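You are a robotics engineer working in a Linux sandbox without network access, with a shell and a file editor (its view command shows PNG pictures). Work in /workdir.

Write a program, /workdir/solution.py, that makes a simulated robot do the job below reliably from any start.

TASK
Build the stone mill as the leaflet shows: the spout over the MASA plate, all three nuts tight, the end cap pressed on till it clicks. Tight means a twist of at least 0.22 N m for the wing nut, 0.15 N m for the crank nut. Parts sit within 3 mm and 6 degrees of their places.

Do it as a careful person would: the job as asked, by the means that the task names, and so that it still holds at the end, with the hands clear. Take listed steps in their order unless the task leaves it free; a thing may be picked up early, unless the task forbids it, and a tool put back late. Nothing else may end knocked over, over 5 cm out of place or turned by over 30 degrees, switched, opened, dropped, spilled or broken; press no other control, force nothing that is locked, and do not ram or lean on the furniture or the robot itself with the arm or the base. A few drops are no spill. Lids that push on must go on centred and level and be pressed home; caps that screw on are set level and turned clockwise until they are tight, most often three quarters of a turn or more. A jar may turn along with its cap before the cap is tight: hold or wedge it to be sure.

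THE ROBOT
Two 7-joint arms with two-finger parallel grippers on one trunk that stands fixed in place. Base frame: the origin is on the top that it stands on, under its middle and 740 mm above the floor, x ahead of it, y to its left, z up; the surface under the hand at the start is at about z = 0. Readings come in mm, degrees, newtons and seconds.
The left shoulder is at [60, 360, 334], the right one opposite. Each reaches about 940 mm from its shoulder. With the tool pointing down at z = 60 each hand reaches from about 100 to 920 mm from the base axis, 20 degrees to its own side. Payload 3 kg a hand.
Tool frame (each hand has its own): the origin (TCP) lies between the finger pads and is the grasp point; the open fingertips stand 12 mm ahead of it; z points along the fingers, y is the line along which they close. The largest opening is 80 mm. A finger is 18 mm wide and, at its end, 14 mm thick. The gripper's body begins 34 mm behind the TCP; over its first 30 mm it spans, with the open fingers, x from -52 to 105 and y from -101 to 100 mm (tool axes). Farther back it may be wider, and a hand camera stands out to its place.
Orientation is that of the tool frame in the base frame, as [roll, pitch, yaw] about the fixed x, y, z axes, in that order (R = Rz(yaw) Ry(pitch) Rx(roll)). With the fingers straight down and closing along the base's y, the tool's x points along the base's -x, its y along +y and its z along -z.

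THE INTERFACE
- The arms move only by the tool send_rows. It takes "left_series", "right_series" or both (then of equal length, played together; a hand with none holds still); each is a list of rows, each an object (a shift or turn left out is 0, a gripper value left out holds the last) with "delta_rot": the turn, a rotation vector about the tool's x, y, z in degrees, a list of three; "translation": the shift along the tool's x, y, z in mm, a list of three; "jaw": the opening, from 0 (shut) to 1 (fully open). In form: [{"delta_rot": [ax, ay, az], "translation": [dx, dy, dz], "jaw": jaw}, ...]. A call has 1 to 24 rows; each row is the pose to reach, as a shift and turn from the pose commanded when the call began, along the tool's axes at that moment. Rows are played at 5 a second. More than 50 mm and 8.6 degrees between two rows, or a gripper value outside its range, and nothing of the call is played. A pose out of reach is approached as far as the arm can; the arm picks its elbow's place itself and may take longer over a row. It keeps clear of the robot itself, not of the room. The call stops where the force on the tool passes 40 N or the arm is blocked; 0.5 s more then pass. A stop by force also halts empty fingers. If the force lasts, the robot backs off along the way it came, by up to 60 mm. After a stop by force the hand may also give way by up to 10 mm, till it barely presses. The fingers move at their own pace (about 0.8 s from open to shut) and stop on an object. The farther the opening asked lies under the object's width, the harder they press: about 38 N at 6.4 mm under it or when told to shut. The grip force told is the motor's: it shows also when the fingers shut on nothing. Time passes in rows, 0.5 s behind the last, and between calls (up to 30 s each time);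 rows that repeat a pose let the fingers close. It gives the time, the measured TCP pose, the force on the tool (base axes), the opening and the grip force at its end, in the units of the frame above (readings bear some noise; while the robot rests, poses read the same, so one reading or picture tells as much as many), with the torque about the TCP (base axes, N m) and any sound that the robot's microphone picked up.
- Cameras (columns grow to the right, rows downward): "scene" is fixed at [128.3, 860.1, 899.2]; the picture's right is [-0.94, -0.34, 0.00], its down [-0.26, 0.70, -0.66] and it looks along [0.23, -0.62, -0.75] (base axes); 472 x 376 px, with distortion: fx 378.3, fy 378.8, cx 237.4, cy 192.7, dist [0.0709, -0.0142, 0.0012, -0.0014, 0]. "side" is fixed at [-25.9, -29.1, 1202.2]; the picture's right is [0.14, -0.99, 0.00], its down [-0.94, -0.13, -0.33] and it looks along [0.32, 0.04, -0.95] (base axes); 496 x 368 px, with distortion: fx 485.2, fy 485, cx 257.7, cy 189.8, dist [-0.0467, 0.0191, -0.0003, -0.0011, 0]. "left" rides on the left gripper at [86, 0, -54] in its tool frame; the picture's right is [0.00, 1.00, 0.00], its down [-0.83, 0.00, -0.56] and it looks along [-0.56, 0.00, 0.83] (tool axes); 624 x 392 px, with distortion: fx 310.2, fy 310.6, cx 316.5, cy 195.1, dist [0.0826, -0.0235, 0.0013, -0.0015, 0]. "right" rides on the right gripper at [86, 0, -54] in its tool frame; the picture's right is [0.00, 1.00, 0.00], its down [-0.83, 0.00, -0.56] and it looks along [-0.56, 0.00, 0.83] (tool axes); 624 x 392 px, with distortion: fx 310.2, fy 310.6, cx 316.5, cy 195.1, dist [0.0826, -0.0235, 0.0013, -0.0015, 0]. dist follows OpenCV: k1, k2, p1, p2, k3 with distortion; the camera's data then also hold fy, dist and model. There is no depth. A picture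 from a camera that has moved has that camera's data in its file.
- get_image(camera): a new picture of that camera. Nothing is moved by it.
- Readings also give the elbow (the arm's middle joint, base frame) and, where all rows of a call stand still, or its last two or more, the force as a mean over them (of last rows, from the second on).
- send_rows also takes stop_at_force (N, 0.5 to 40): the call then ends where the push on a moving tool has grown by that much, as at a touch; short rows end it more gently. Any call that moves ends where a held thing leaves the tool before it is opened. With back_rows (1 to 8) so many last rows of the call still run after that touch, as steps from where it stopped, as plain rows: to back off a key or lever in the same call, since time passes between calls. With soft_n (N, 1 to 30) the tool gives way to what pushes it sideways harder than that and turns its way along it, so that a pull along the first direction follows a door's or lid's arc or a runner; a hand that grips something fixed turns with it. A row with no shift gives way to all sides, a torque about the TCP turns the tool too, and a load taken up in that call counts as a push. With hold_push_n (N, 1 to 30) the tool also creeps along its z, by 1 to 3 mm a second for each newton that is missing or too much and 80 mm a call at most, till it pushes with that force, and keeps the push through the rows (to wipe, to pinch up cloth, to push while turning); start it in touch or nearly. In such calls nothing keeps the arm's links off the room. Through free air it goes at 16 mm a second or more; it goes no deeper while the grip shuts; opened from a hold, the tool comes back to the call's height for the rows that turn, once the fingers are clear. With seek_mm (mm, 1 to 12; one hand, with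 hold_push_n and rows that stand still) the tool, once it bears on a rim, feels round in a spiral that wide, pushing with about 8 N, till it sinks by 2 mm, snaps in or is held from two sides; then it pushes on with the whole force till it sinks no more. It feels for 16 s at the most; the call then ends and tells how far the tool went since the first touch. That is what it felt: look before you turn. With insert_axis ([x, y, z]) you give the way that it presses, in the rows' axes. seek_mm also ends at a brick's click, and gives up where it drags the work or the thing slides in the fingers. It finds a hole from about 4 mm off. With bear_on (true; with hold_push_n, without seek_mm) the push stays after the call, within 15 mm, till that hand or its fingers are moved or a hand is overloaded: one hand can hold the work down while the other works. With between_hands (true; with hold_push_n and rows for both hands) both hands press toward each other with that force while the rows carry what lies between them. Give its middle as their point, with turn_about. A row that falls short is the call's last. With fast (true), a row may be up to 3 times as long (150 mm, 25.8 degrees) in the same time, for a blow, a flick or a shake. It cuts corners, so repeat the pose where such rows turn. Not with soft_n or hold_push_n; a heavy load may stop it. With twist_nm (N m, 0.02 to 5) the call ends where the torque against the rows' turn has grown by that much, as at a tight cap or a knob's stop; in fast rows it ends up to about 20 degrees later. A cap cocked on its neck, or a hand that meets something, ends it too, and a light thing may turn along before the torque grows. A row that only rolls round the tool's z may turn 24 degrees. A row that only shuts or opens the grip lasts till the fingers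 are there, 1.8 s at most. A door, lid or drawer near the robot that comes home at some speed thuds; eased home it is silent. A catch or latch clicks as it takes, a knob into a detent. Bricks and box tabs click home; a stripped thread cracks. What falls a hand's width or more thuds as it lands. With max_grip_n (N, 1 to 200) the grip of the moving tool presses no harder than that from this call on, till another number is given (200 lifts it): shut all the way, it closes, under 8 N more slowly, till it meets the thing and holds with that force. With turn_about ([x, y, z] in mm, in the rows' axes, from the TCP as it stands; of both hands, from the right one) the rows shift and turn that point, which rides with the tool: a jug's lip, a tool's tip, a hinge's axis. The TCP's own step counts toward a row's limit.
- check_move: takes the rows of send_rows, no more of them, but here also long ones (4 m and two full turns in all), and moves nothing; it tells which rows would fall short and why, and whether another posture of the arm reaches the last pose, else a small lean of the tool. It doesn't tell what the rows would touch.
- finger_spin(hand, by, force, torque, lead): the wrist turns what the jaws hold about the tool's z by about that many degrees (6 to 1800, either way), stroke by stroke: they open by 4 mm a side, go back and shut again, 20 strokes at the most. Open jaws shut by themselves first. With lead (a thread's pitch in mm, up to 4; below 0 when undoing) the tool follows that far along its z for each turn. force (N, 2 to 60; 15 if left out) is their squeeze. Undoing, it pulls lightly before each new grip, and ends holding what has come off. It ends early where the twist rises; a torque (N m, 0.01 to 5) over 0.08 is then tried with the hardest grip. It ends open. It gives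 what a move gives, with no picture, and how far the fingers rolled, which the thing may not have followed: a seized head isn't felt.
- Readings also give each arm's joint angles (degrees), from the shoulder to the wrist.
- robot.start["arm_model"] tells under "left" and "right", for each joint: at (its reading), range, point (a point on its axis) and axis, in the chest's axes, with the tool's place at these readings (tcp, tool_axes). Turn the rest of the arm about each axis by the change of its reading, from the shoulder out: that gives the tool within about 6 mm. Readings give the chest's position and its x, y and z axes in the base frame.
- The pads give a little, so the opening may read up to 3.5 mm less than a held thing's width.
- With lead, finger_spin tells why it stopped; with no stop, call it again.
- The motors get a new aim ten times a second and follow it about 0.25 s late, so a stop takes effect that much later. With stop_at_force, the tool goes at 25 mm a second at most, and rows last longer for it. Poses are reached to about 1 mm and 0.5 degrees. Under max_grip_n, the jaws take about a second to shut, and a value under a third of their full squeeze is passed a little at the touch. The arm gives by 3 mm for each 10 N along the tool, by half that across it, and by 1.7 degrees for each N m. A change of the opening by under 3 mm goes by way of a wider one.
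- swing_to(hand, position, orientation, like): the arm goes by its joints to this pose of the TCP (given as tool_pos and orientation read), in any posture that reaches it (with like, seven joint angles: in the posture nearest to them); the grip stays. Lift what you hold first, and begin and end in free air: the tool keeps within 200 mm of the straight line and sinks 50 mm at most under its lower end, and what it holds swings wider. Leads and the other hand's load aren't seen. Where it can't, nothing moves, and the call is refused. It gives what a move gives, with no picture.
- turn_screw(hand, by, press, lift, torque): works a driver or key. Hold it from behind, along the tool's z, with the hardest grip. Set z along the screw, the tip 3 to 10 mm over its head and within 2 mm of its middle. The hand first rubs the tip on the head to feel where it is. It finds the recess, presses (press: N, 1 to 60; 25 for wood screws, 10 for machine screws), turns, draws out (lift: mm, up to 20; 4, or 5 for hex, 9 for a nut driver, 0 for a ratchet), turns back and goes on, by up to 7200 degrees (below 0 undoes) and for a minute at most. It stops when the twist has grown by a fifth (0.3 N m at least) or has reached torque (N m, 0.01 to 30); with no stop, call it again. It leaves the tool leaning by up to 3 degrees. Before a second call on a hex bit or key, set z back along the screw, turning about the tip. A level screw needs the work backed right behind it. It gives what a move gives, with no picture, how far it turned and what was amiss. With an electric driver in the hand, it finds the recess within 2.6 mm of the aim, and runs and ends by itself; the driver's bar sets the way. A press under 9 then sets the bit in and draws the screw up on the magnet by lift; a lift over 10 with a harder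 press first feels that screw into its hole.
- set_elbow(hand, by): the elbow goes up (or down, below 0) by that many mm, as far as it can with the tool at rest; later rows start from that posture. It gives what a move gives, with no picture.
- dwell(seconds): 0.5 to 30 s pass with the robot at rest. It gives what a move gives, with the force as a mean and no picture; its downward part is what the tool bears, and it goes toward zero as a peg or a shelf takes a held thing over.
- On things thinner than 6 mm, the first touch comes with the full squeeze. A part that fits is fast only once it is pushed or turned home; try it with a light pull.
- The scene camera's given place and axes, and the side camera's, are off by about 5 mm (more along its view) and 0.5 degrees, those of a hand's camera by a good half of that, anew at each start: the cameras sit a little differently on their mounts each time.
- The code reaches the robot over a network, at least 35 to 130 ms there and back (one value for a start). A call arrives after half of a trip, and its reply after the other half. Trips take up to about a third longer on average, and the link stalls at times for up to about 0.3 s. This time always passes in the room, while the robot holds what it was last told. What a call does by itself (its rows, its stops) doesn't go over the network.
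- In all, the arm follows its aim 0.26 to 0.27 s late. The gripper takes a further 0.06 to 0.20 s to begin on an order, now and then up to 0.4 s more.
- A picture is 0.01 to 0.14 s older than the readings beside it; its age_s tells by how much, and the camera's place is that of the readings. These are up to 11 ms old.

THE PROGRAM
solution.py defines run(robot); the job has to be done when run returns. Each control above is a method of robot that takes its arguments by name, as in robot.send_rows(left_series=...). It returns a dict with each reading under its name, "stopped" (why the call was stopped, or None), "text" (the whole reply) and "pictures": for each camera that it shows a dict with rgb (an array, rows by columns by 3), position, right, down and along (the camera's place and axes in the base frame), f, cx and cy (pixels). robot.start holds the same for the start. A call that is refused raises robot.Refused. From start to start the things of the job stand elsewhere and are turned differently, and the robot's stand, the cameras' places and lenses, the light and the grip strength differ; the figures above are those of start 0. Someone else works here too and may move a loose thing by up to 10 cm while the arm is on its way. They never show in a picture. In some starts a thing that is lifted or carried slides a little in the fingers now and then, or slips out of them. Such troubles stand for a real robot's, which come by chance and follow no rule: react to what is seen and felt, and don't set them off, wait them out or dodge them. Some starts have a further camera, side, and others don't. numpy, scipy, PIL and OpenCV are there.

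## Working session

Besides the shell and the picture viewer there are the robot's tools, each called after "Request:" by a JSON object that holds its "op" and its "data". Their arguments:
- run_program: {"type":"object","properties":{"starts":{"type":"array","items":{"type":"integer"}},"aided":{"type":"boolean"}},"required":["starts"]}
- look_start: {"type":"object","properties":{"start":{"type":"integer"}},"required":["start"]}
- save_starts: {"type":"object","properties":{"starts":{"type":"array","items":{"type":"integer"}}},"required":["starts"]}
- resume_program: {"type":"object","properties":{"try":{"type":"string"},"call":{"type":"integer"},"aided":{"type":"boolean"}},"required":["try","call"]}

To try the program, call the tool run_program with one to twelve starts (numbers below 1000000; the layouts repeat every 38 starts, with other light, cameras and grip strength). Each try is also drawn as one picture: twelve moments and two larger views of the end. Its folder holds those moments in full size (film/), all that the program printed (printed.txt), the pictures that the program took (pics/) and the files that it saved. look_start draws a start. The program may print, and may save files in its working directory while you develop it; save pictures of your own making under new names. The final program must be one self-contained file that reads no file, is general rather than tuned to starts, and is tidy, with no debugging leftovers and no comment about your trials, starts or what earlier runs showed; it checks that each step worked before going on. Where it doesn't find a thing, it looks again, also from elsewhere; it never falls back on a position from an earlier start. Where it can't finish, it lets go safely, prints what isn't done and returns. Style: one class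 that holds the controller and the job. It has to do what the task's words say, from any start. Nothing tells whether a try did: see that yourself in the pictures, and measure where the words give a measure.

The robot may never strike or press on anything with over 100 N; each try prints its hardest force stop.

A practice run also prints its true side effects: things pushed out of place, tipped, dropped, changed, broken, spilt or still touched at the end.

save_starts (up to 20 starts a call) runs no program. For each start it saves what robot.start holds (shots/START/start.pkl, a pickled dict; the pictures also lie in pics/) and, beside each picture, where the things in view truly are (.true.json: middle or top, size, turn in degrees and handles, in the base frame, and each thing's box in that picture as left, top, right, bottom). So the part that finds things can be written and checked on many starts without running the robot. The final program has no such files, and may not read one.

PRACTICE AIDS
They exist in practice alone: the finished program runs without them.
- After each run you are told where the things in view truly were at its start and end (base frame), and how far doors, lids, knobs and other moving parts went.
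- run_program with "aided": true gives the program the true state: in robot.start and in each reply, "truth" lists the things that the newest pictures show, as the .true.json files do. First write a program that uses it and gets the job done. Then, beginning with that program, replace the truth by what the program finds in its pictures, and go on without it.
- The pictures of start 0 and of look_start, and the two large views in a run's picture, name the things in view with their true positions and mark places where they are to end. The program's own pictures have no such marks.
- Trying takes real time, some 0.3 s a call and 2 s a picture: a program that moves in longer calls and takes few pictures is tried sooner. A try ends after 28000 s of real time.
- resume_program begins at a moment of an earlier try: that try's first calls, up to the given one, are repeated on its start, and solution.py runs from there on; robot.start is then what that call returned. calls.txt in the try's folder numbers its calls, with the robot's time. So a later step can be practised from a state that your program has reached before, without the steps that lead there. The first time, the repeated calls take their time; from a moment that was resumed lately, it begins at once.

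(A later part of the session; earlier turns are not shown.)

```bash
cd /workdir; cat src/n_see.py
```

```text
    # ------------------------------------------------------------ finding the mill and its parts

    def look_from_above(self, hands, point, height, elevations=(90, 78, 66)):
        """A list with a view of the point, as near to the height and the first elevation as an arm gets; or an empty one."""
        ways = np.array(list(product((1, 1.3), elevations, range(0, 360, 30))))
        poses = np.array([viewpoint(point, far * height / np.sin(np.radians(steep)), steep, bearing) for far, steep, bearing in ways])
        screens = self.stand + [body for body in self.fixtures.values() if body[0] is not UNSEEN]
        clear = [unhidden(np.array([point], float) + (0, 0, 3), (pose @ MOUNT)[:3, 3], screens)[0] for pose in poses]
        costs = 3 * ways[:, 0] + np.abs(elevations[0] - ways[:, 1]) / 12 + np.where(clear, 0, 20)
        hand = self.reach(hands, poses, costs)
        return [self.look(hand)] if hand else []

    def sweep(self, xs, ys, height):
        """Views of the table from above these places, which are counted from the base."""
        spots = [self.base[:3, 3] + (x, y, 0) for k, y in enumerate(ys) for x in xs[::1 if k % 2 else -1]]
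        divide = np.clip(50, min(spot[1] for spot in spots) + 1, max(spot[1] for spot in spots) - 1)
        return [view for spot in spots for view in self.look_from_above([self.HANDS[int(spot[1] < divide)]], spot, height)]

    def mask(self, views, bodies=()):
        """Marks the pixels of each view that show neither the robot nor the wall nor the bodies."""
        for view in views:
            hidden = covered(view, finger_bodies(view.tool, view.opening) + self.stand + list(bodies))
            view.open = ~hidden & (table_points(view)[..., 0] < self.wall - 2)

    def survey(self):
        """Finds the base, the room round it and all the parts."""
        self.fixtures["unseen"] = (UNSEEN, np.eye(4))
        self.park("right")
        views = []
        for hand, spot in (("left", (350, 300, 0)), ("right", (350, -50, 0)), ("left", (400, 550, 0)), ("right", (400, -300, 0))):
            if self.base is None:
                views += self.look_from_above([hand], spot, 520)
                self.base = self.find_base(views)
        if self.base is None:
            raise Trouble("the mill's base is nowhere to be seen")
        views += self.sweep((-170, 130), (460, 230, 0, -230, -460), 440)
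        self.study(views)
        del self.fixtures["unseen"]
        for _ in range(3):
            views += [view for part in self.unproven() for view in self.inspect(part)]
            self.find_parts(self.missing(), views)
        for part in self.missing():
            with suppress(Trouble):
                self.search(part)
        self.map_clutter(views)

    def study(self, views):
        found = self.find_base(views)
        self.base = self.base if found is None else found
        self.calibrate(views)
        self.wall = 1000.0
        self.mask(views)
        self.base = max((self.base, self.base @ turn(z=180)), key=lambda pose: self.plate_contrast(views, pose))
        self.fixtures["base"] = (BASE, self.base)
        self.find_room(views)
        self.find_parts(self.missing(), views)
        self.map_clutter(views)

    def unproven(self):
        return sorted((part for part in self.parts.values() if part.pose is not None and not part.proven),
                      key=lambda part: -part.pose[1, 3])

    def inspect(self, part):
        """Looks at the part from close by, and forgets its place if it isn't there."""
        middle = apply(part.pose, part.shape.middle)
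        height = 190 + 0.3 * norm(part.shape.high - part.shape.low)
        views = self.look_from_above(self.HANDS, middle, height, (74, 86, 62, 50))
        if views and part.strayed and KINDS[part.sort].tipped:
            views += self.look_from_above([views[0].hand], middle, height - 60, (46, 58))
            self.find_attitude(part, views)
        if views:
            self.refit(part, views, anew=True)
        part.proven = not views or self.score(part, views) > (0.13 if part.kind.righted else 0.19)
        if not part.proven:
            part.mistaken.append(middle)
            part.pose = None
        return views

    def find_attitude(self, part, views):
        """Finds from close views which way up a part lies that may have fallen."""
        upright, others, fits = KINDS[part.sort], self.bodies([part.name]), []
        place = shift(*apply(part.pose, part.shape.middle)[:2])
        self.mask(views, others)
        for sort in [upright] + upright.tipped:
            rest, spread = resting(part.shape, sort.rest), (4, 4, 1.5 if sort.righted else 0.01, 0.01, 0.01, 12)
            pose, support = max((fit_pose(views, part.shape, place @ turn(z=yaw) @ rest, spread, others, place)
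                                 for yaw in range(0, sort.outline_period or 1, 30)), key=lambda fit: fit[1])
            fits.append((support * overlap(views, part.shape, pose, sort.colours) * (0.9 if sort.righted else 1), sort, pose))
        self.note("attitude", [(round(fit[0], 2), round(tilt_of(fit[2]))) for fit in fits])
        _, part.kind, part.pose = max(fits, key=lambda fit: fit[0])

    def refit(self, part, views, spread=ON_TABLE, anew=False):
        """Fits a part on the table to the views; anew also tries its other turns."""
        self.mask(views, self.bodies([part.name]))
        seeds = [part.pose]
        if anew and part.sort == "spindle":
            middle = shift(*apply(part.pose, part.shape.middle))
            seeds = [middle @ turn(z=angle) @ inv(middle) @ part.pose @ shift(z=z) for angle in SIDES for z in (-12, 0, 12)]
        elif anew and part.kind.period and not part.kind.outline_period:
            seeds = [part.pose @ turn(z=angle) for angle in range(0, 180, 15)]
        others = self.bodies([part.name])
        part.pose = max((fit_pose(views, part.shape, seed, spread, others) for seed in seeds), key=lambda fit: fit[1])[0]

    def score(self, part, views):
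        """How well the edges and the colours in the views bear out the part's pose, from 0 to 1."""
        support = fit_pose(views, part.shape, part.pose, SNUG, self.bodies([part.name]), searches=0)[1]
        return support * overlap(views, part.shape, part.pose, part.kind.colours)

    def search(self, part):
        """Looks for a part that isn't where it was: where it was last seen or held, in the mill, then all over the table."""
        places = part.trail + [self.base[:3, 3] + (x, y, 0) for y in (0, 230, 460, -230, -460) for x in (-170, 130)]
        part.pose, part.mistaken, part.strayed, part.on_mill, views = None, [], True, False, []
        for count, place in enumerate(np.array(places) * (1, 1, 0)):
            if count == len(part.trail) and self.find_in_mill(part):
                return
            self.fixtures["unseen"] = (solid(lathe([(0, 200), (85, 200)])), shift(*place))
            try:
                views += self.look_from_above(self.HANDS, place, 330)
            finally:
                del self.fixtures["unseen"]
            for _ in range(2):
                self.find_parts([part], views, place)
                if part.pose is not None:
                    views += self.inspect(part)
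                if part.pose is not None:
                    return
        raise Trouble(f"the {part.name} is nowhere to be seen")

    def find_in_mill(self, part):
        """Looks whether a part that was lost over its seat has slid down its way; tells if so."""
        part.kind = KINDS[part.sort]
        seats = self.step_for(part).poses
        if not part.trail or norm((part.trail[-1] - apply(seats[0], part.shape.middle))[:2]) > 25:
            return False
        seats = [raised(seat, -part.kind.short) for seat in seats[::len(seats) // 12 or 1]]
        self.look_at_seat(part, seats if part.kind.period else seats[:1], 1.1, 0.35)
        if part.sort in NUT_HOME or part.sort == "end cap":
            part.seated, part.on_mill = False, part.pose is not None
        return part.pose is not None

    def look_at_seat(self, part, seats, trust, least):
        """Finds from the side whether the part is in one of the seats, stuck above it, or not there at all."""
        part.pose, middle = None, apply(seats[0], part.shape.middle)
        self.fixtures["unseen"] = (solid(lathe([(0, part_span(part.shape) / 2), (160, part_span(part.shape) / 2)])), shift(*middle[:2], 100))
        try:
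            views = self.look_from_above(self.HANDS, middle + (0, 0, 30), 190, (46, 58, 70))
        finally:
            del self.fixtures["unseen"]
        views, others = [self.localise(view) for view in views], self.bodies()
        fits = [(*fit_pose(views, part.shape, raised(seat, height), (1.5, 1.5, 3 if height else 1.2, 1.5, 1.5, 5), others), seat, height)
                for seat in seats for height in range(0, 140, 7)]
        pose, support, seat, height = max(fits, key=lambda fit: fit[1] * (1 if fit[3] else trust))
        miss = untwist(inv(seat) @ pose)
        self.note("from the side", untwist(inv(self.base) @ pose), miss, support, np.array([fit[1] for fit in fits]))
        part.pose = pose if support > least else None
        part.seated = part.pose is not None and norm(miss[:3]) < 3 and norm(miss[3:5]) < 4
        part.on_mill = part.pose is not None and not part.seated

    def missing(self):
        return [part for part in self.parts.values() if part.pose is None]

    def find_base(self, views):
        self.mask(views)
        grid = table_grid((150, 620), (-500, 800))
        evidence = level_map(views, [share_of(tints_of(view), (BOARD, RED)) for view in views], grid, 18)[0]
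        fits = []
        for pose in likely_places(evidence, grid, BASE, np.eye(4), 180, 5):
            pose = shift(*pose[:3, 3]) @ turn(z=wrap(yaw_of(pose), 180))
            fits += [fit_pose([view], BASE, pose, ON_TABLE) for view in best_views(views, pose[:3, 3], 2)]
        pose, support = max(fits, key=lambda fit: fit[1], default=(None, 0))
        return pose if support > 0.3 else None

    def calibrate(self, views):
        """Finds how each camera really sits on its hand, from the finger pads and from the base."""
        merged = [pad_view([view for view in views if view.hand == hand]) for hand in self.HANDS]
        pads = [(view, points, tangents, 4 * weights) for view in merged
                for points, tangents, weights in [pad_edges(view.opening)]]
        self.mount = {view.hand: rough_mount(view) for view in merged}
        for _ in range(2):
            for view in views:
                view.camera = view.told @ self.mount[view.hand]
            sights = [(view, *seen_edges(view, BASE, inv(view.camera) @ self.base, finger_bodies(view.tool, view.opening)))
                      for view in views]
            sights = [sight for sight in sights if len(sight[1]) > 150]

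            def trial(values):
                mounts = {hand: self.mount[hand] @ twist(six) for hand, six in zip(self.HANDS, values[3:].reshape(2, 6))}
                return mounts, self.base @ shift(*values[:2]) @ turn(z=values[2])

            def seen_as(values):
                mounts, base = trial(values)
                return ([inv(sight[0].told @ mounts[sight[0].hand]) @ base for sight in sights]
                        + [inv(MOUNT @ mounts[hand]) for hand in self.HANDS])

            spread = [3, 3, 3] + [2, 2, 2, 0.5, 0.5, 0.5] * 2
            self.mount, self.base = trial(fit_edges(sights + pads, seen_as, spread, (4, 2.5, 1.5))[0])
        for view in views:
            view.camera = view.told @ self.mount[view.hand]

    def plate_contrast(self, views, pose):
        """How much yellower the middle of the base's front is than its ends, if the base has this pose."""
        contrasts = [0.0]
        spots = apply(pose, [[(-85, y + k, z) for k in range(-24, 25, 6) for z in (5, 9, 13)] for y in (0, -75, 75)])
        for view in views:
            pixels, eye = pixels_of(view, spots), apply(inv(pose), view.camera[:3, 3])
            if eye[0] < -110 and in_picture(view, pixels).all() and sample(view.open.astype(np.float32), pixels).min() > 0.5:
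                tints = sample(tints_of(view), pixels).mean(1)
                contrasts.append((tints[1:] - tints[0])[:, :2].sum(1).min())
        return max(contrasts)

    def find_room(self, views):
        """Finds the wall and the leaflet."""
        grid = table_grid((self.base[0, 3] + 60, 950), (self.base[1, 3] - 600, self.base[1, 3] + 600))
        for view in views:
            view.bare = cv2.erode((bare_table(view) & view.open).astype(np.float32), np.ones((3, 3)))
        taken = not_bare(views, grid)[0]
        self.wall = np.percentile(np.where(taken, 0, grid[..., 0]).max(0), 70) + 3
        taken = np.where(grid[..., 0] < self.wall - 4, taken, 0.5).astype(np.float32)
        fits = [fit_pose(best_views(views, pose[:3, 3], 6), LEAFLET, pose, ON_TABLE)
                for pose in likely_places(taken, grid, LEAFLET, turn(z=-16), 33, 4)]
        if fits:
            self.fixtures["leaflet"] = (LEAFLET, max(fits, key=lambda fit: fit[1])[0])

    def candidates(self, sort, views, grid, allowed):
        """Poses on the table at which the views may show this kind of part, with their scores."""
        evidence = level_map(views, [share_of(tints_of(view), sort.colours) for view in views], grid, sort.level)[0]
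        poses = likely_places(evidence, grid, sort.shape, sort.rest, sort.outline_period, 10, allowed)
        if sort.shape is SPINDLE or sort.shape is CRANK:
            poses += [shift(*middle) @ turn(z=180) @ shift(*-middle) @ pose
                      for pose in poses[:3] for middle in [apply(pose, sort.shape.middle)]]
        rough = [(pose, best_views(views, apply(pose, sort.shape.middle), 4)) for pose in poses]
        rough = sorted(((overlap(near, sort.shape, pose, sort.colours), pose, near) for pose, near in rough),
                       key=lambda entry: -entry[0])
        found = []
        for agreement, pose, near in rough[:5]:
            if agreement > 0.5 * rough[0][0]:
                pose, support = fit_pose(near, sort.shape, pose, ON_TABLE, searches=1)
                found.append(Record(kind=sort, pose=pose, score=support * overlap(near, sort.shape, pose, sort.colours)))
        return found

    def find_parts(self, parts, views, around=None):
        """Gives the parts the poses that suit the views best, the large ones first; it searches around a point if given."""
        if around is None:
            grid = table_grid((-60, self.wall), self.base[1, 3] + np.array([-700, 700]))
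        else:
            grid = table_grid(around[0] + np.array([-240, 240]), around[1] + np.array([-240, 240]))
        for large in (True, False):
            wanted = [part for part in parts if (norm(part.shape.high - part.shape.low) > 100) == large]
            self.mask(views, [body for body in self.bodies() if body[0] is not UNSEEN])
            allowed = large or ~large_patches(views, grid)
            sorts = [KINDS[name] for name in dict.fromkeys(part.sort for part in wanted)]
            sorts += [way for sort in sorts for way in sort.tipped if around is not None]
            found = [entry for sort in sorts for entry in self.candidates(sort, views, grid, allowed)]
            for entry in sorted(found, key=lambda entry: -entry.score):
                part = next((part for part in wanted if part.shape is entry.kind.shape and part.pose is None), None)
                if part and entry.score > 0.12 and not self.taken(part, entry.pose):
                    part.pose, part.kind = entry.pose, entry.kind

    def taken(self, part, pose):
        """Whether the part would share its place with a known one, or lie where it was not found before."""
        middle = apply(pose, part.shape.middle)
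        for other in self.parts.values():
            if other.pose is not None and other is not part and not other.seated:
                for a, here, b, there in ((part, pose, other, other.pose), (other, other.pose, part, pose)):
                    spot = apply(inv(there) @ here, a.shape.middle)
                    if norm((spot - b.shape.middle)[:2] / (b.shape.high - b.shape.low)[:2]) < 0.5 and b.sort != "spindle":
                        return True
        return any(norm(middle - place) < 12 for place in part.mistaken)

    def map_clutter(self, views, cell=6.0):
        """Maps whatever else stands on the table, from where it hides the table top."""
        grid = table_grid((-60, self.wall - 8), self.base[1, 3] + np.array([-800, 800]), cell)
        self.mask(views)
        for view in views:
            known = covered(view, [body for body in self.bodies() if body[0] is not UNSEEN] + self.stand, 5)
            bare = (bare_table(view) & view.open) | known
            view.bare = cv2.erode(cv2.medianBlur(bare.astype(np.float32), 3), np.ones((5, 5)))
        table = np.zeros(grid.shape[:2], np.uint8)
        spots = np.argwhere(ndimage.binary_opening(~not_bare(views, grid)[0], iterations=4))
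        cv2.fillConvexPoly(table, cv2.convexHull(spots[:, ::-1].astype(np.int32)), 1)
        filled = np.zeros(table.shape + (36,), bool)
        for k in range(int(110 / cell)):
            filled[..., k] = np.all(not_bare(views, grid + (0, 0, k * cell)), 0)
        filled &= ndimage.binary_erosion(table, iterations=4)[..., None]
        filled &= ndimage.binary_dilation(filled[..., 1:4].all(2), iterations=6)[..., None]
        filled = np.maximum.accumulate(filled[..., ::-1], 2)[..., ::-1]
        distances = np.minimum(ndimage.distance_transform_edt(~filled) * cell - cell / 2, 100) if filled.any() else filled + 100.0
        self.clutter = Record(corner=grid[0, 0], cell=cell, distances=distances)

    def new_part(self, name):
        sort = name if name in KINDS else name.split(" ", 1)[1]
        return Record(name=name, sort=sort, kind=KINDS[sort], shape=KINDS[sort].shape, pose=None, seated=False, on_mill=False,
                      proven=False, strayed=False, relays=0, done=False, mistaken=[], trail=[], tried=[], shunned=[])
```

```bash
cd /workdir; cat src/o_plan.py src/p_steps.py
```

```text
    # ------------------------------------------------------------ choosing a hand and a grasp

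    def grasp_gaps(self, part, poses, tools, openings, rise):
        """The room that the hand has on its way up from each tool pose, with the part left at each pose."""
        seated = [other for other in self.parts.values() if other.seated and other is not part]
        near = [(other.shape, other.pose) for other in seated]
        loose = self.bodies([other.name for other in seated + [part]]) + self.stand
        itself, back = [(part.shape, np.eye(4))], inv(poses)
        gap = np.full(len(tools), 40.0)
        for height in np.linspace(0, rise, int(rise / 20) + 2):
            rows = np.flatnonzero(gap > 0)
            if not len(rows):
                break
            placed = raised(tools[rows], height)
            local, fingers = back[rows] @ placed, placed_fingers(placed, openings[rows])
            snug = np.min([body_distance(near, fingers, 10), fingers[..., 2],
                           body_distance(itself, placed_fingers(local, openings[rows]), 10)], 0) - FINGER_BALLS[:, 3]
            gap[rows] = np.min([gap[rows], 100 * snug.min(1), self.gaps(fingers, FINGER_BALLS[:, 3], loose, -50),
                                self.gaps(placed_balls(placed, HAND_BALLS), HAND_BALLS[:, 3], near + loose + self.guards),
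                                (body_distance(itself, placed_balls(local, HAND_BALLS), 60) - HAND_BALLS[:, 3]).min(1) + 3], 0)
        return gap

    def stations(self, part, poses, grasps, rise):
        """How hard it is for each hand to come down on the part at each pose with each grasp, and its joints above."""
        poses, size = np.array(poses), (2, len(poses), len(grasps))
        tools = (poses[:, None] @ np.array([grasp.pose for grasp in grasps])).reshape(-1, 4, 4)
        _, first, same = np.unique(np.round(tools.reshape(-1, 16) * 100 + 0.123), True, True, axis=0)
        openings = np.array([grasp.opening for grasp in grasps])[first % len(grasps)]
        gap = self.grasp_gaps(part, poses[first // len(grasps)], tools[first], openings, rise)
        roomy = np.flatnonzero(gap > 2)
        joints, costs = np.zeros((2, len(first), 7)), np.full((2, len(first)), np.inf)
        chains = np.stack([raised(tools[first[roomy]], height) for height in np.linspace(rise, 0, int(rise / 70) + 2)], 1)
        for k, hand in enumerate(self.HANDS if len(roomy) else ()):
            joints[k, roomy], costs[k, roomy] = self.postures(hand, chains)
        costs += (np.clip(14 - gap, 0, 20) / 7) ** 2
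        for hand, tool in part.shunned:
            apart = inv(tool) @ tools[first]
            costs[self.HANDS.index(hand)] += 3 * np.exp(-norm(apart[:, :3, 3], axis=1) / 60 - 3 * (3 - apart[:, :3, :3].trace(0, 1, 2)))
        return Record(poses=poses, grasps=grasps, costs=costs[:, same].reshape(size), joints=joints[:, same].reshape(*size, 7))

    @staticmethod
    def varied(part, grasp, change):
        """The grasp slid, turned, set off sideways and leaned by shares of its leeway; it draws the part along as it shuts."""
        tool = part.pose @ grasp.pose
        slide, spin, offset, lean = change * (*part.kind.leeway, 25)
        moved = tool @ turn(y=lean)
        middle = tool[:3, 3] + slide * (1 + norm(moved[:2, 2])) * unit(np.cross(tool[:3, 1], (0, 0, 1)))
        moved = shift(*middle) @ turn(z=spin) @ shift(*-tool[:3, 3]) @ moved @ shift(y=offset)
        moved = raised(moved, lowest_tip(tool) - lowest_tip(moved))
        opening = min(max(grasp.opening - 4, grasp.width + 6) + 2 * abs(offset), 80)
        return Record(pose=inv(part.pose) @ moved, width=grasp.width, opening=opening, offset=offset, exact=False,
                      cost=1 + tilt_of(moved @ DOWN) / 30 + abs(offset) / 15 + abs(change[0]))

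    def holds(self, part):
        """The handiest ways to take the part from where it lies; if the usual grasps are hard, roomier ones are bred from them."""
        rise = self.pick_rise(part)
        usual = self.handiest(self.stations(part, [part.pose], part.kind.grasps, rise), 12)
        if self.least_cost(usual) < 5.5:
            return usual
        upper = [grasp for grasp in part.kind.grasps if (part.pose @ grasp.pose)[2, 2] < -0.3]
        parents, changes, grasps = self.random.integers(len(upper), size=1200), self.random.uniform(-1, 1, (1200, 4)), []
        changes[::2, 2] = 0
        for spread in (0.3, 0.2, 0.1):
            brood = [self.varied(part, upper[k], change) for k, change in zip(parents, changes)]
            gap = self.grasp_gaps(part, np.array([part.pose] * len(brood)), np.array([part.pose @ grasp.pose for grasp in brood]),
                                  np.array([grasp.opening for grasp in brood]), rise)
            roomiest = np.argsort(-np.minimum(gap, 10), kind="stable")[:150]
            grasps += [brood[k] for k in roomiest]
            parents = np.repeat(parents[roomiest], 8)
            changes = np.clip(np.repeat(changes[roomiest], 8, 0) + self.random.normal(0, spread, (1200, 4)), -1, 1)
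        return self.handiest(self.stations(part, [part.pose], usual.grasps + grasps, rise), 12)

    def plan_rake(self, part):
        """The best way to draw the bridge sideways over the table, with the fingertips behind it, to where it can be grasped."""
        moves, rise, balls = [], self.pick_rise(part), part.kind.balls
        for side, length in product(SIDES, (45, 70)):
            rakes = [turned(grasp, side) for grasp in RAKES]
            there = part.pose @ shift(y=length if side else -length)
            starts, ends = (self.stations(part, [pose], rakes, rise) for pose in (part.pose, there))
            room = self.gaps(placed_balls(there[None], balls), balls[:, 3], self.bodies([part.name]) + self.stand, -500)[0]
            after = min(self.least_cost(self.stations(part, [there], part.kind.grasps, rise)), 20)
            moves.append(self.best_transfer(starts, ends, self.transfer_costs(starts, ends) + after + max(10 - room, 0), False))
        return min(moves, key=lambda move: move.cost)

    @staticmethod
    def least_cost(stations):
        return (stations.costs + [grasp.cost for grasp in stations.grasps]).min(initial=np.inf)

    @staticmethod
    def handiest(stations, count):
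        """The same stations with only the grasps that suit them best."""
        costs = stations.costs.min((0, 1)) + [grasp.cost for grasp in stations.grasps]
        keep = [k for k in np.argsort(costs)[:count] if np.isfinite(costs[k])]
        return Record(poses=stations.poses, grasps=[stations.grasps[k] for k in keep],
                      costs=stations.costs[:, :, keep], joints=stations.joints[:, :, keep])

    @staticmethod
    def transfer_costs(starts, ends):
        """The cost of each transfer, by hand, pose at the start, pose at the end and grasp."""
        swivel = np.abs(starts.joints[:, :, None] - ends.joints[:, None])[..., [2, 4]].sum(-1) / 150
        return starts.costs[:, :, None] + ends.costs[:, None] + swivel + [grasp.cost for grasp in starts.grasps]

    def best_transfer(self, starts, ends, costs, final):
        h, _, i, k = np.unravel_index(costs.argmin(), costs.shape)
        return Record(hand=self.HANDS[h], grasp=starts.grasps[k], pose=ends.poses[i], cost=costs.min(), final=final,
                      pick_joints=starts.joints[h, 0, k], place_joints=ends.joints[h, i, k])

    def pick_rise(self, part):
        if part.on_mill:
            return max(self.step_for(part).way[-1, 2] + 16 - part.pose[2, 3], 30)
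        return max(60.0, apply(part.pose, part.kind.balls[:, :3])[:, 2].max() + 15)

    def seat_stations(self, part, step):
        ends = self.handiest(self.stations(part, step.poses, [g for g in part.kind.grasps if g.exact], step.rise), 300)
        if part.sort == "spindle":
            ends.costs += np.array([wrap(yaw_of(pose) - HANDY_CRANK_YAW, 90) / 20 for pose in step.poses])[:, None] ** 2
        if part.sort == "crank":
            costs = np.array([max(self.plan_pair(pose @ turn(z=drift)).cost for drift in (-8, 3)) for pose in step.poses])
            ends.costs += 2 * (np.minimum(costs, 25) - min(costs.min(), 25))[:, None]
        return ends

    def plan_direct(self, part, ends):
        starts = self.stations(part, [part.pose], ends.grasps, self.pick_rise(part))
        return self.best_transfer(starts, ends, self.transfer_costs(starts, ends), True)

    def plan_carry(self, hand, poses, rise):
        """The best transfer of the held part, just as it sits in the fingers, to one of the poses."""
        load, side = self.load[hand], self.HANDS.index(hand)
        grasp = Record(**{**vars(load.grasp), "pose": inv(load.pose)})
        spots = self.stations(load.part, poses, [grasp], rise)
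        joints = spots.joints[side, :, 0]
        costs = spots.costs[side, :, 0] + np.abs(joints - self.joints(hand))[:, [2, 4]].sum(1) / 150
        return Record(hand=hand, grasp=grasp, pose=poses[costs.argmin()], place_joints=joints[costs.argmin()], cost=costs.min())

    def free_poses(self, part):
        """Poses on the open table in which the part can be put down, in groups by place, the handiest first."""
        spots = table_grid((160, 600), (self.base[1, 3] - 500, self.base[1, 3] + 440), 25).reshape(-1, 3)
        yaws = range(0, part.kind.outline_period or part.kind.period or 1, 15 if part.kind.period == 90 else 30)
        poses = np.array([[shift(*spot) @ turn(z=yaw) @ part.kind.rest for yaw in yaws] for spot in spots])
        balls = part.kind.balls[::max(1, len(part.kind.balls) // 40)]
        bodies = self.bodies([part.name]) + self.stand + [(KEEP_FREE, self.base)]
        room = self.gaps(placed_balls(poses.reshape(-1, 4, 4), balls), balls[:, 3] + 20, bodies, -500).reshape(len(spots), -1)
        costs = np.hypot(spots[:, 0] - 400, (spots[:, 1] - part.pose[1, 3] / 2) / 2) / 150 - room.max(1) / 15
        chosen = []
        for k in np.argsort(costs):
            if room[k].max() > 0 and all(norm(spots[k] - spots[other]) > 90 for other in chosen):
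                chosen.append(k)
        return [poses[k, room[k] > 0] for k in chosen[:10]]

    def plan_relay(self, part, ends):
        """The best transfer to a spot on the table from which the seat can be reached; its cost is that of both ways."""
        starts, ends, best = self.holds(part), self.handiest(ends, 16), Record(cost=np.inf)
        for tried, poses in enumerate(self.free_poses(part) if starts.grasps else ()):
            onward = self.transfer_costs(self.stations(part, poses, ends.grasps, self.pick_rise(part)), ends).min((0, 2, 3))
            for k in np.argsort(onward)[:3]:
                if onward[k] < best.cost:
                    spots = self.stations(part, like_poses(poses[k], part.kind), starts.grasps, 40)
                    relay = self.best_transfer(starts, spots, self.transfer_costs(starts, spots) + onward[k], False)
                    best = min(best, relay, key=lambda transfer: transfer.cost)
            if best.cost < starts.costs.min() + ends.costs.min() + 4 + tried:
                break
        return best

    def plan_pair(self, crank):
        """The best postures for one hand to turn the crank nut while the other forks the pin of a crank at this pose."""
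        nut = shift(*self.base[:2, 3], NUT_HOME["crank nut"]) @ turn(z=yaw_of(crank))
        grasps = [pinch((0, 0, over(5, 0)), side, 0, 26) for side in SIDES]
        rolls = np.array([[raised(nut @ grasp.pose, 50)] + [nut @ grasp.pose @ turn(z=share * NUT_STROKE) for share in (0, 0.8, 0, -0.8)]
                          for grasp in grasps])
        lunges = np.array([[crank @ fork.pose @ shift(z=-back) for back in (70, 0)] for fork in FORKS])
        room = np.minimum(*(self.hand_gaps(lunges[:, k], FORKS[0].opening) for k in (0, 1)))
        best = Record(cost=np.inf)
        for hand, helper in (self.HANDS, self.HANDS[::-1]):
            above, turn_costs = self.postures(hand, rolls)
            behind, fork_costs = self.postures(helper, lunges)
            fork_costs = fork_costs + [fork.cost for fork in FORKS] + np.where(room > 4, 0, np.inf)
            for i, k in product(np.flatnonzero(turn_costs < np.inf), np.flatnonzero(fork_costs < np.inf)):
                turning = solve_joints(self.arms[hand], rolls[i], np.tile(above[i], (5, 1)), 8)[0]
                forking = solve_joints(self.arms[helper], lunges[k], np.tile(behind[k], (2, 1)), 8)[0]
                gap = min(self.partner_gap(hand, turning, joints) for joints in forking)
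                cost = turn_costs[i] + fork_costs[k] + (max(25 - gap, 0) / 10) ** 2
                if gap > 8 and cost < best.cost:
                    best = Record(hand=hand, helper=helper, grasp=grasps[i], pose=nut, pick_joints=above[i], fork=FORKS[k],
                                  fork_joints=behind[k], cost=cost)
        return best

    def partner_gap(self, hand, joints, other_joints):
        """The least gap between the arm at any of these joints and the other arm; their links are given more room."""
        sets = []
        for arm, some in ((self.arms[hand], joints), (self.arms[self.other(hand)], other_joints[None])):
            sets += [np.concatenate([link_balls(arm, some), placed_balls(tool_poses(arm, some), HAND_BALLS)], 1),
                     np.r_[arm.balls[:, 3] + 20, HAND_BALLS[:, 3]]]
        return ball_gaps(*sets).min()

    def righting_stations(self, part):
        """Where and how a part that has tipped over can be let go so that it stands up."""
        spots = [apply(poses[0], part.shape.middle)[:2] for poses in self.free_poses(part)[:5]]
        poses = [shift(*spot) @ turn(z=yaw) @ pose for spot, yaw, pose in product(spots, range(0, 360, 30), part.kind.righted)]
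        grasps = [grasp for grasp in part.kind.grasps if (part.kind.rest @ grasp.pose)[2, 2] < -0.55]
        return self.handiest(self.stations(part, poses, grasps, 40), 300)

    def plan_transfer(self, part, ends):
        """The best way to take the part to one of the stations, or else to a spot from which there is one."""
        if not ends.grasps:
            raise Trouble(f"no hand can take the {part.name} to its place")
        best = self.plan_direct(part, ends)
        if best.cost > ends.costs.min() + 6 + 6 * part.relays:
            relay = self.plan_relay(part, ends)
            best = relay if relay.cost + 3 < best.cost else best
        if np.isinf(best.cost):
            raise Trouble(f"no hand can take hold of the {part.name}")
        return best

    # ------------------------------------------------------------ where each part belongs

    def on_spindle(self, height):
        """The pose on the spindle's axis at this height; the spindle leans until the bush is in."""
        spindle = self.parts["spindle"]
        return (spindle.pose if spindle.seated else raised(self.base, SPINDLE_FOOT)) @ shift(z=height - SPINDLE_FOOT)

    def step_for(self, part):
        """The poses in which the part is let go, and the way down to them from where it first meets its mate.

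        The way is a list of points that rise; short tells how far the part slides on by itself.
        """
        name, mill, top = part.sort, self.base, SPINDLE_FOOT + SPINDLE.high[2]
        runner, crank = self.parts["runner stone"], self.parts["crank"]
        short = part.kind.short
        if name == "wing nut":
            taken = [other.pose[:3, 3] for other in self.parts.values() if other.sort == name and other.seated]
            posts = [mill @ shift(0, y, 160) for y in (POST_Y, -POST_Y)]
            seat = next(post for post in posts if all(norm(post[:3, 3] - place) > 50 for place in taken))
            way = [seat @ shift(z=5.5)]
        elif name in ON_PIN:
            pin = crank.pose @ shift(-CRANK_ARM)
            seat, way = pin @ shift(z=GRIP_FOOT if name == "grip" else 66), [pin @ shift(z=CRANK.high[2])]
        elif name in ("trough", "bed stone", "spindle"):
            height, entry = {"trough": (18, 34), "bed stone": (21.5, 42), "spindle": (SPINDLE_FOOT, 52)}[name]
            seat, way = raised(mill, height), [raised(mill, entry)]
        elif name == "hopper":
            seat = shift(*runner.pose[:2, 3], 79.5)
            way = [raised(seat, top - 79.5)]
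        elif name == "bridge":
            seat, way = raised(mill, 140) @ turn(z=90), [raised(mill, 168), self.on_spindle(184), self.on_spindle(top)]
        elif name == "bush":
            seat, way = raised(mill, 140), [raised(mill, 154), self.on_spindle(160), self.on_spindle(top)]
        else:
            height = {"runner stone": 51.5, "feed worm": 66, "crank": CRANK_FOOT, "crank nut": top - 5}[name]
            seat, way = self.on_spindle(height + short), [self.on_spindle(top)]
        period = {"spindle": 5, "crank": 90, "wing nut": 15}.get(name, part.kind.period or 15)
        way = np.array([pose[:3, 3] for pose in [seat] + way])
        return Record(poses=[seat @ turn(z=angle) for angle in range(0, 360, period)], way=way, short=short,
                      free={"hopper": 95, "spindle": 16, "bed stone": 7}.get(name, 0),
                      rise=(170 if name == "trough" else way[-1, 2] + 16) - seat[2, 3])
```

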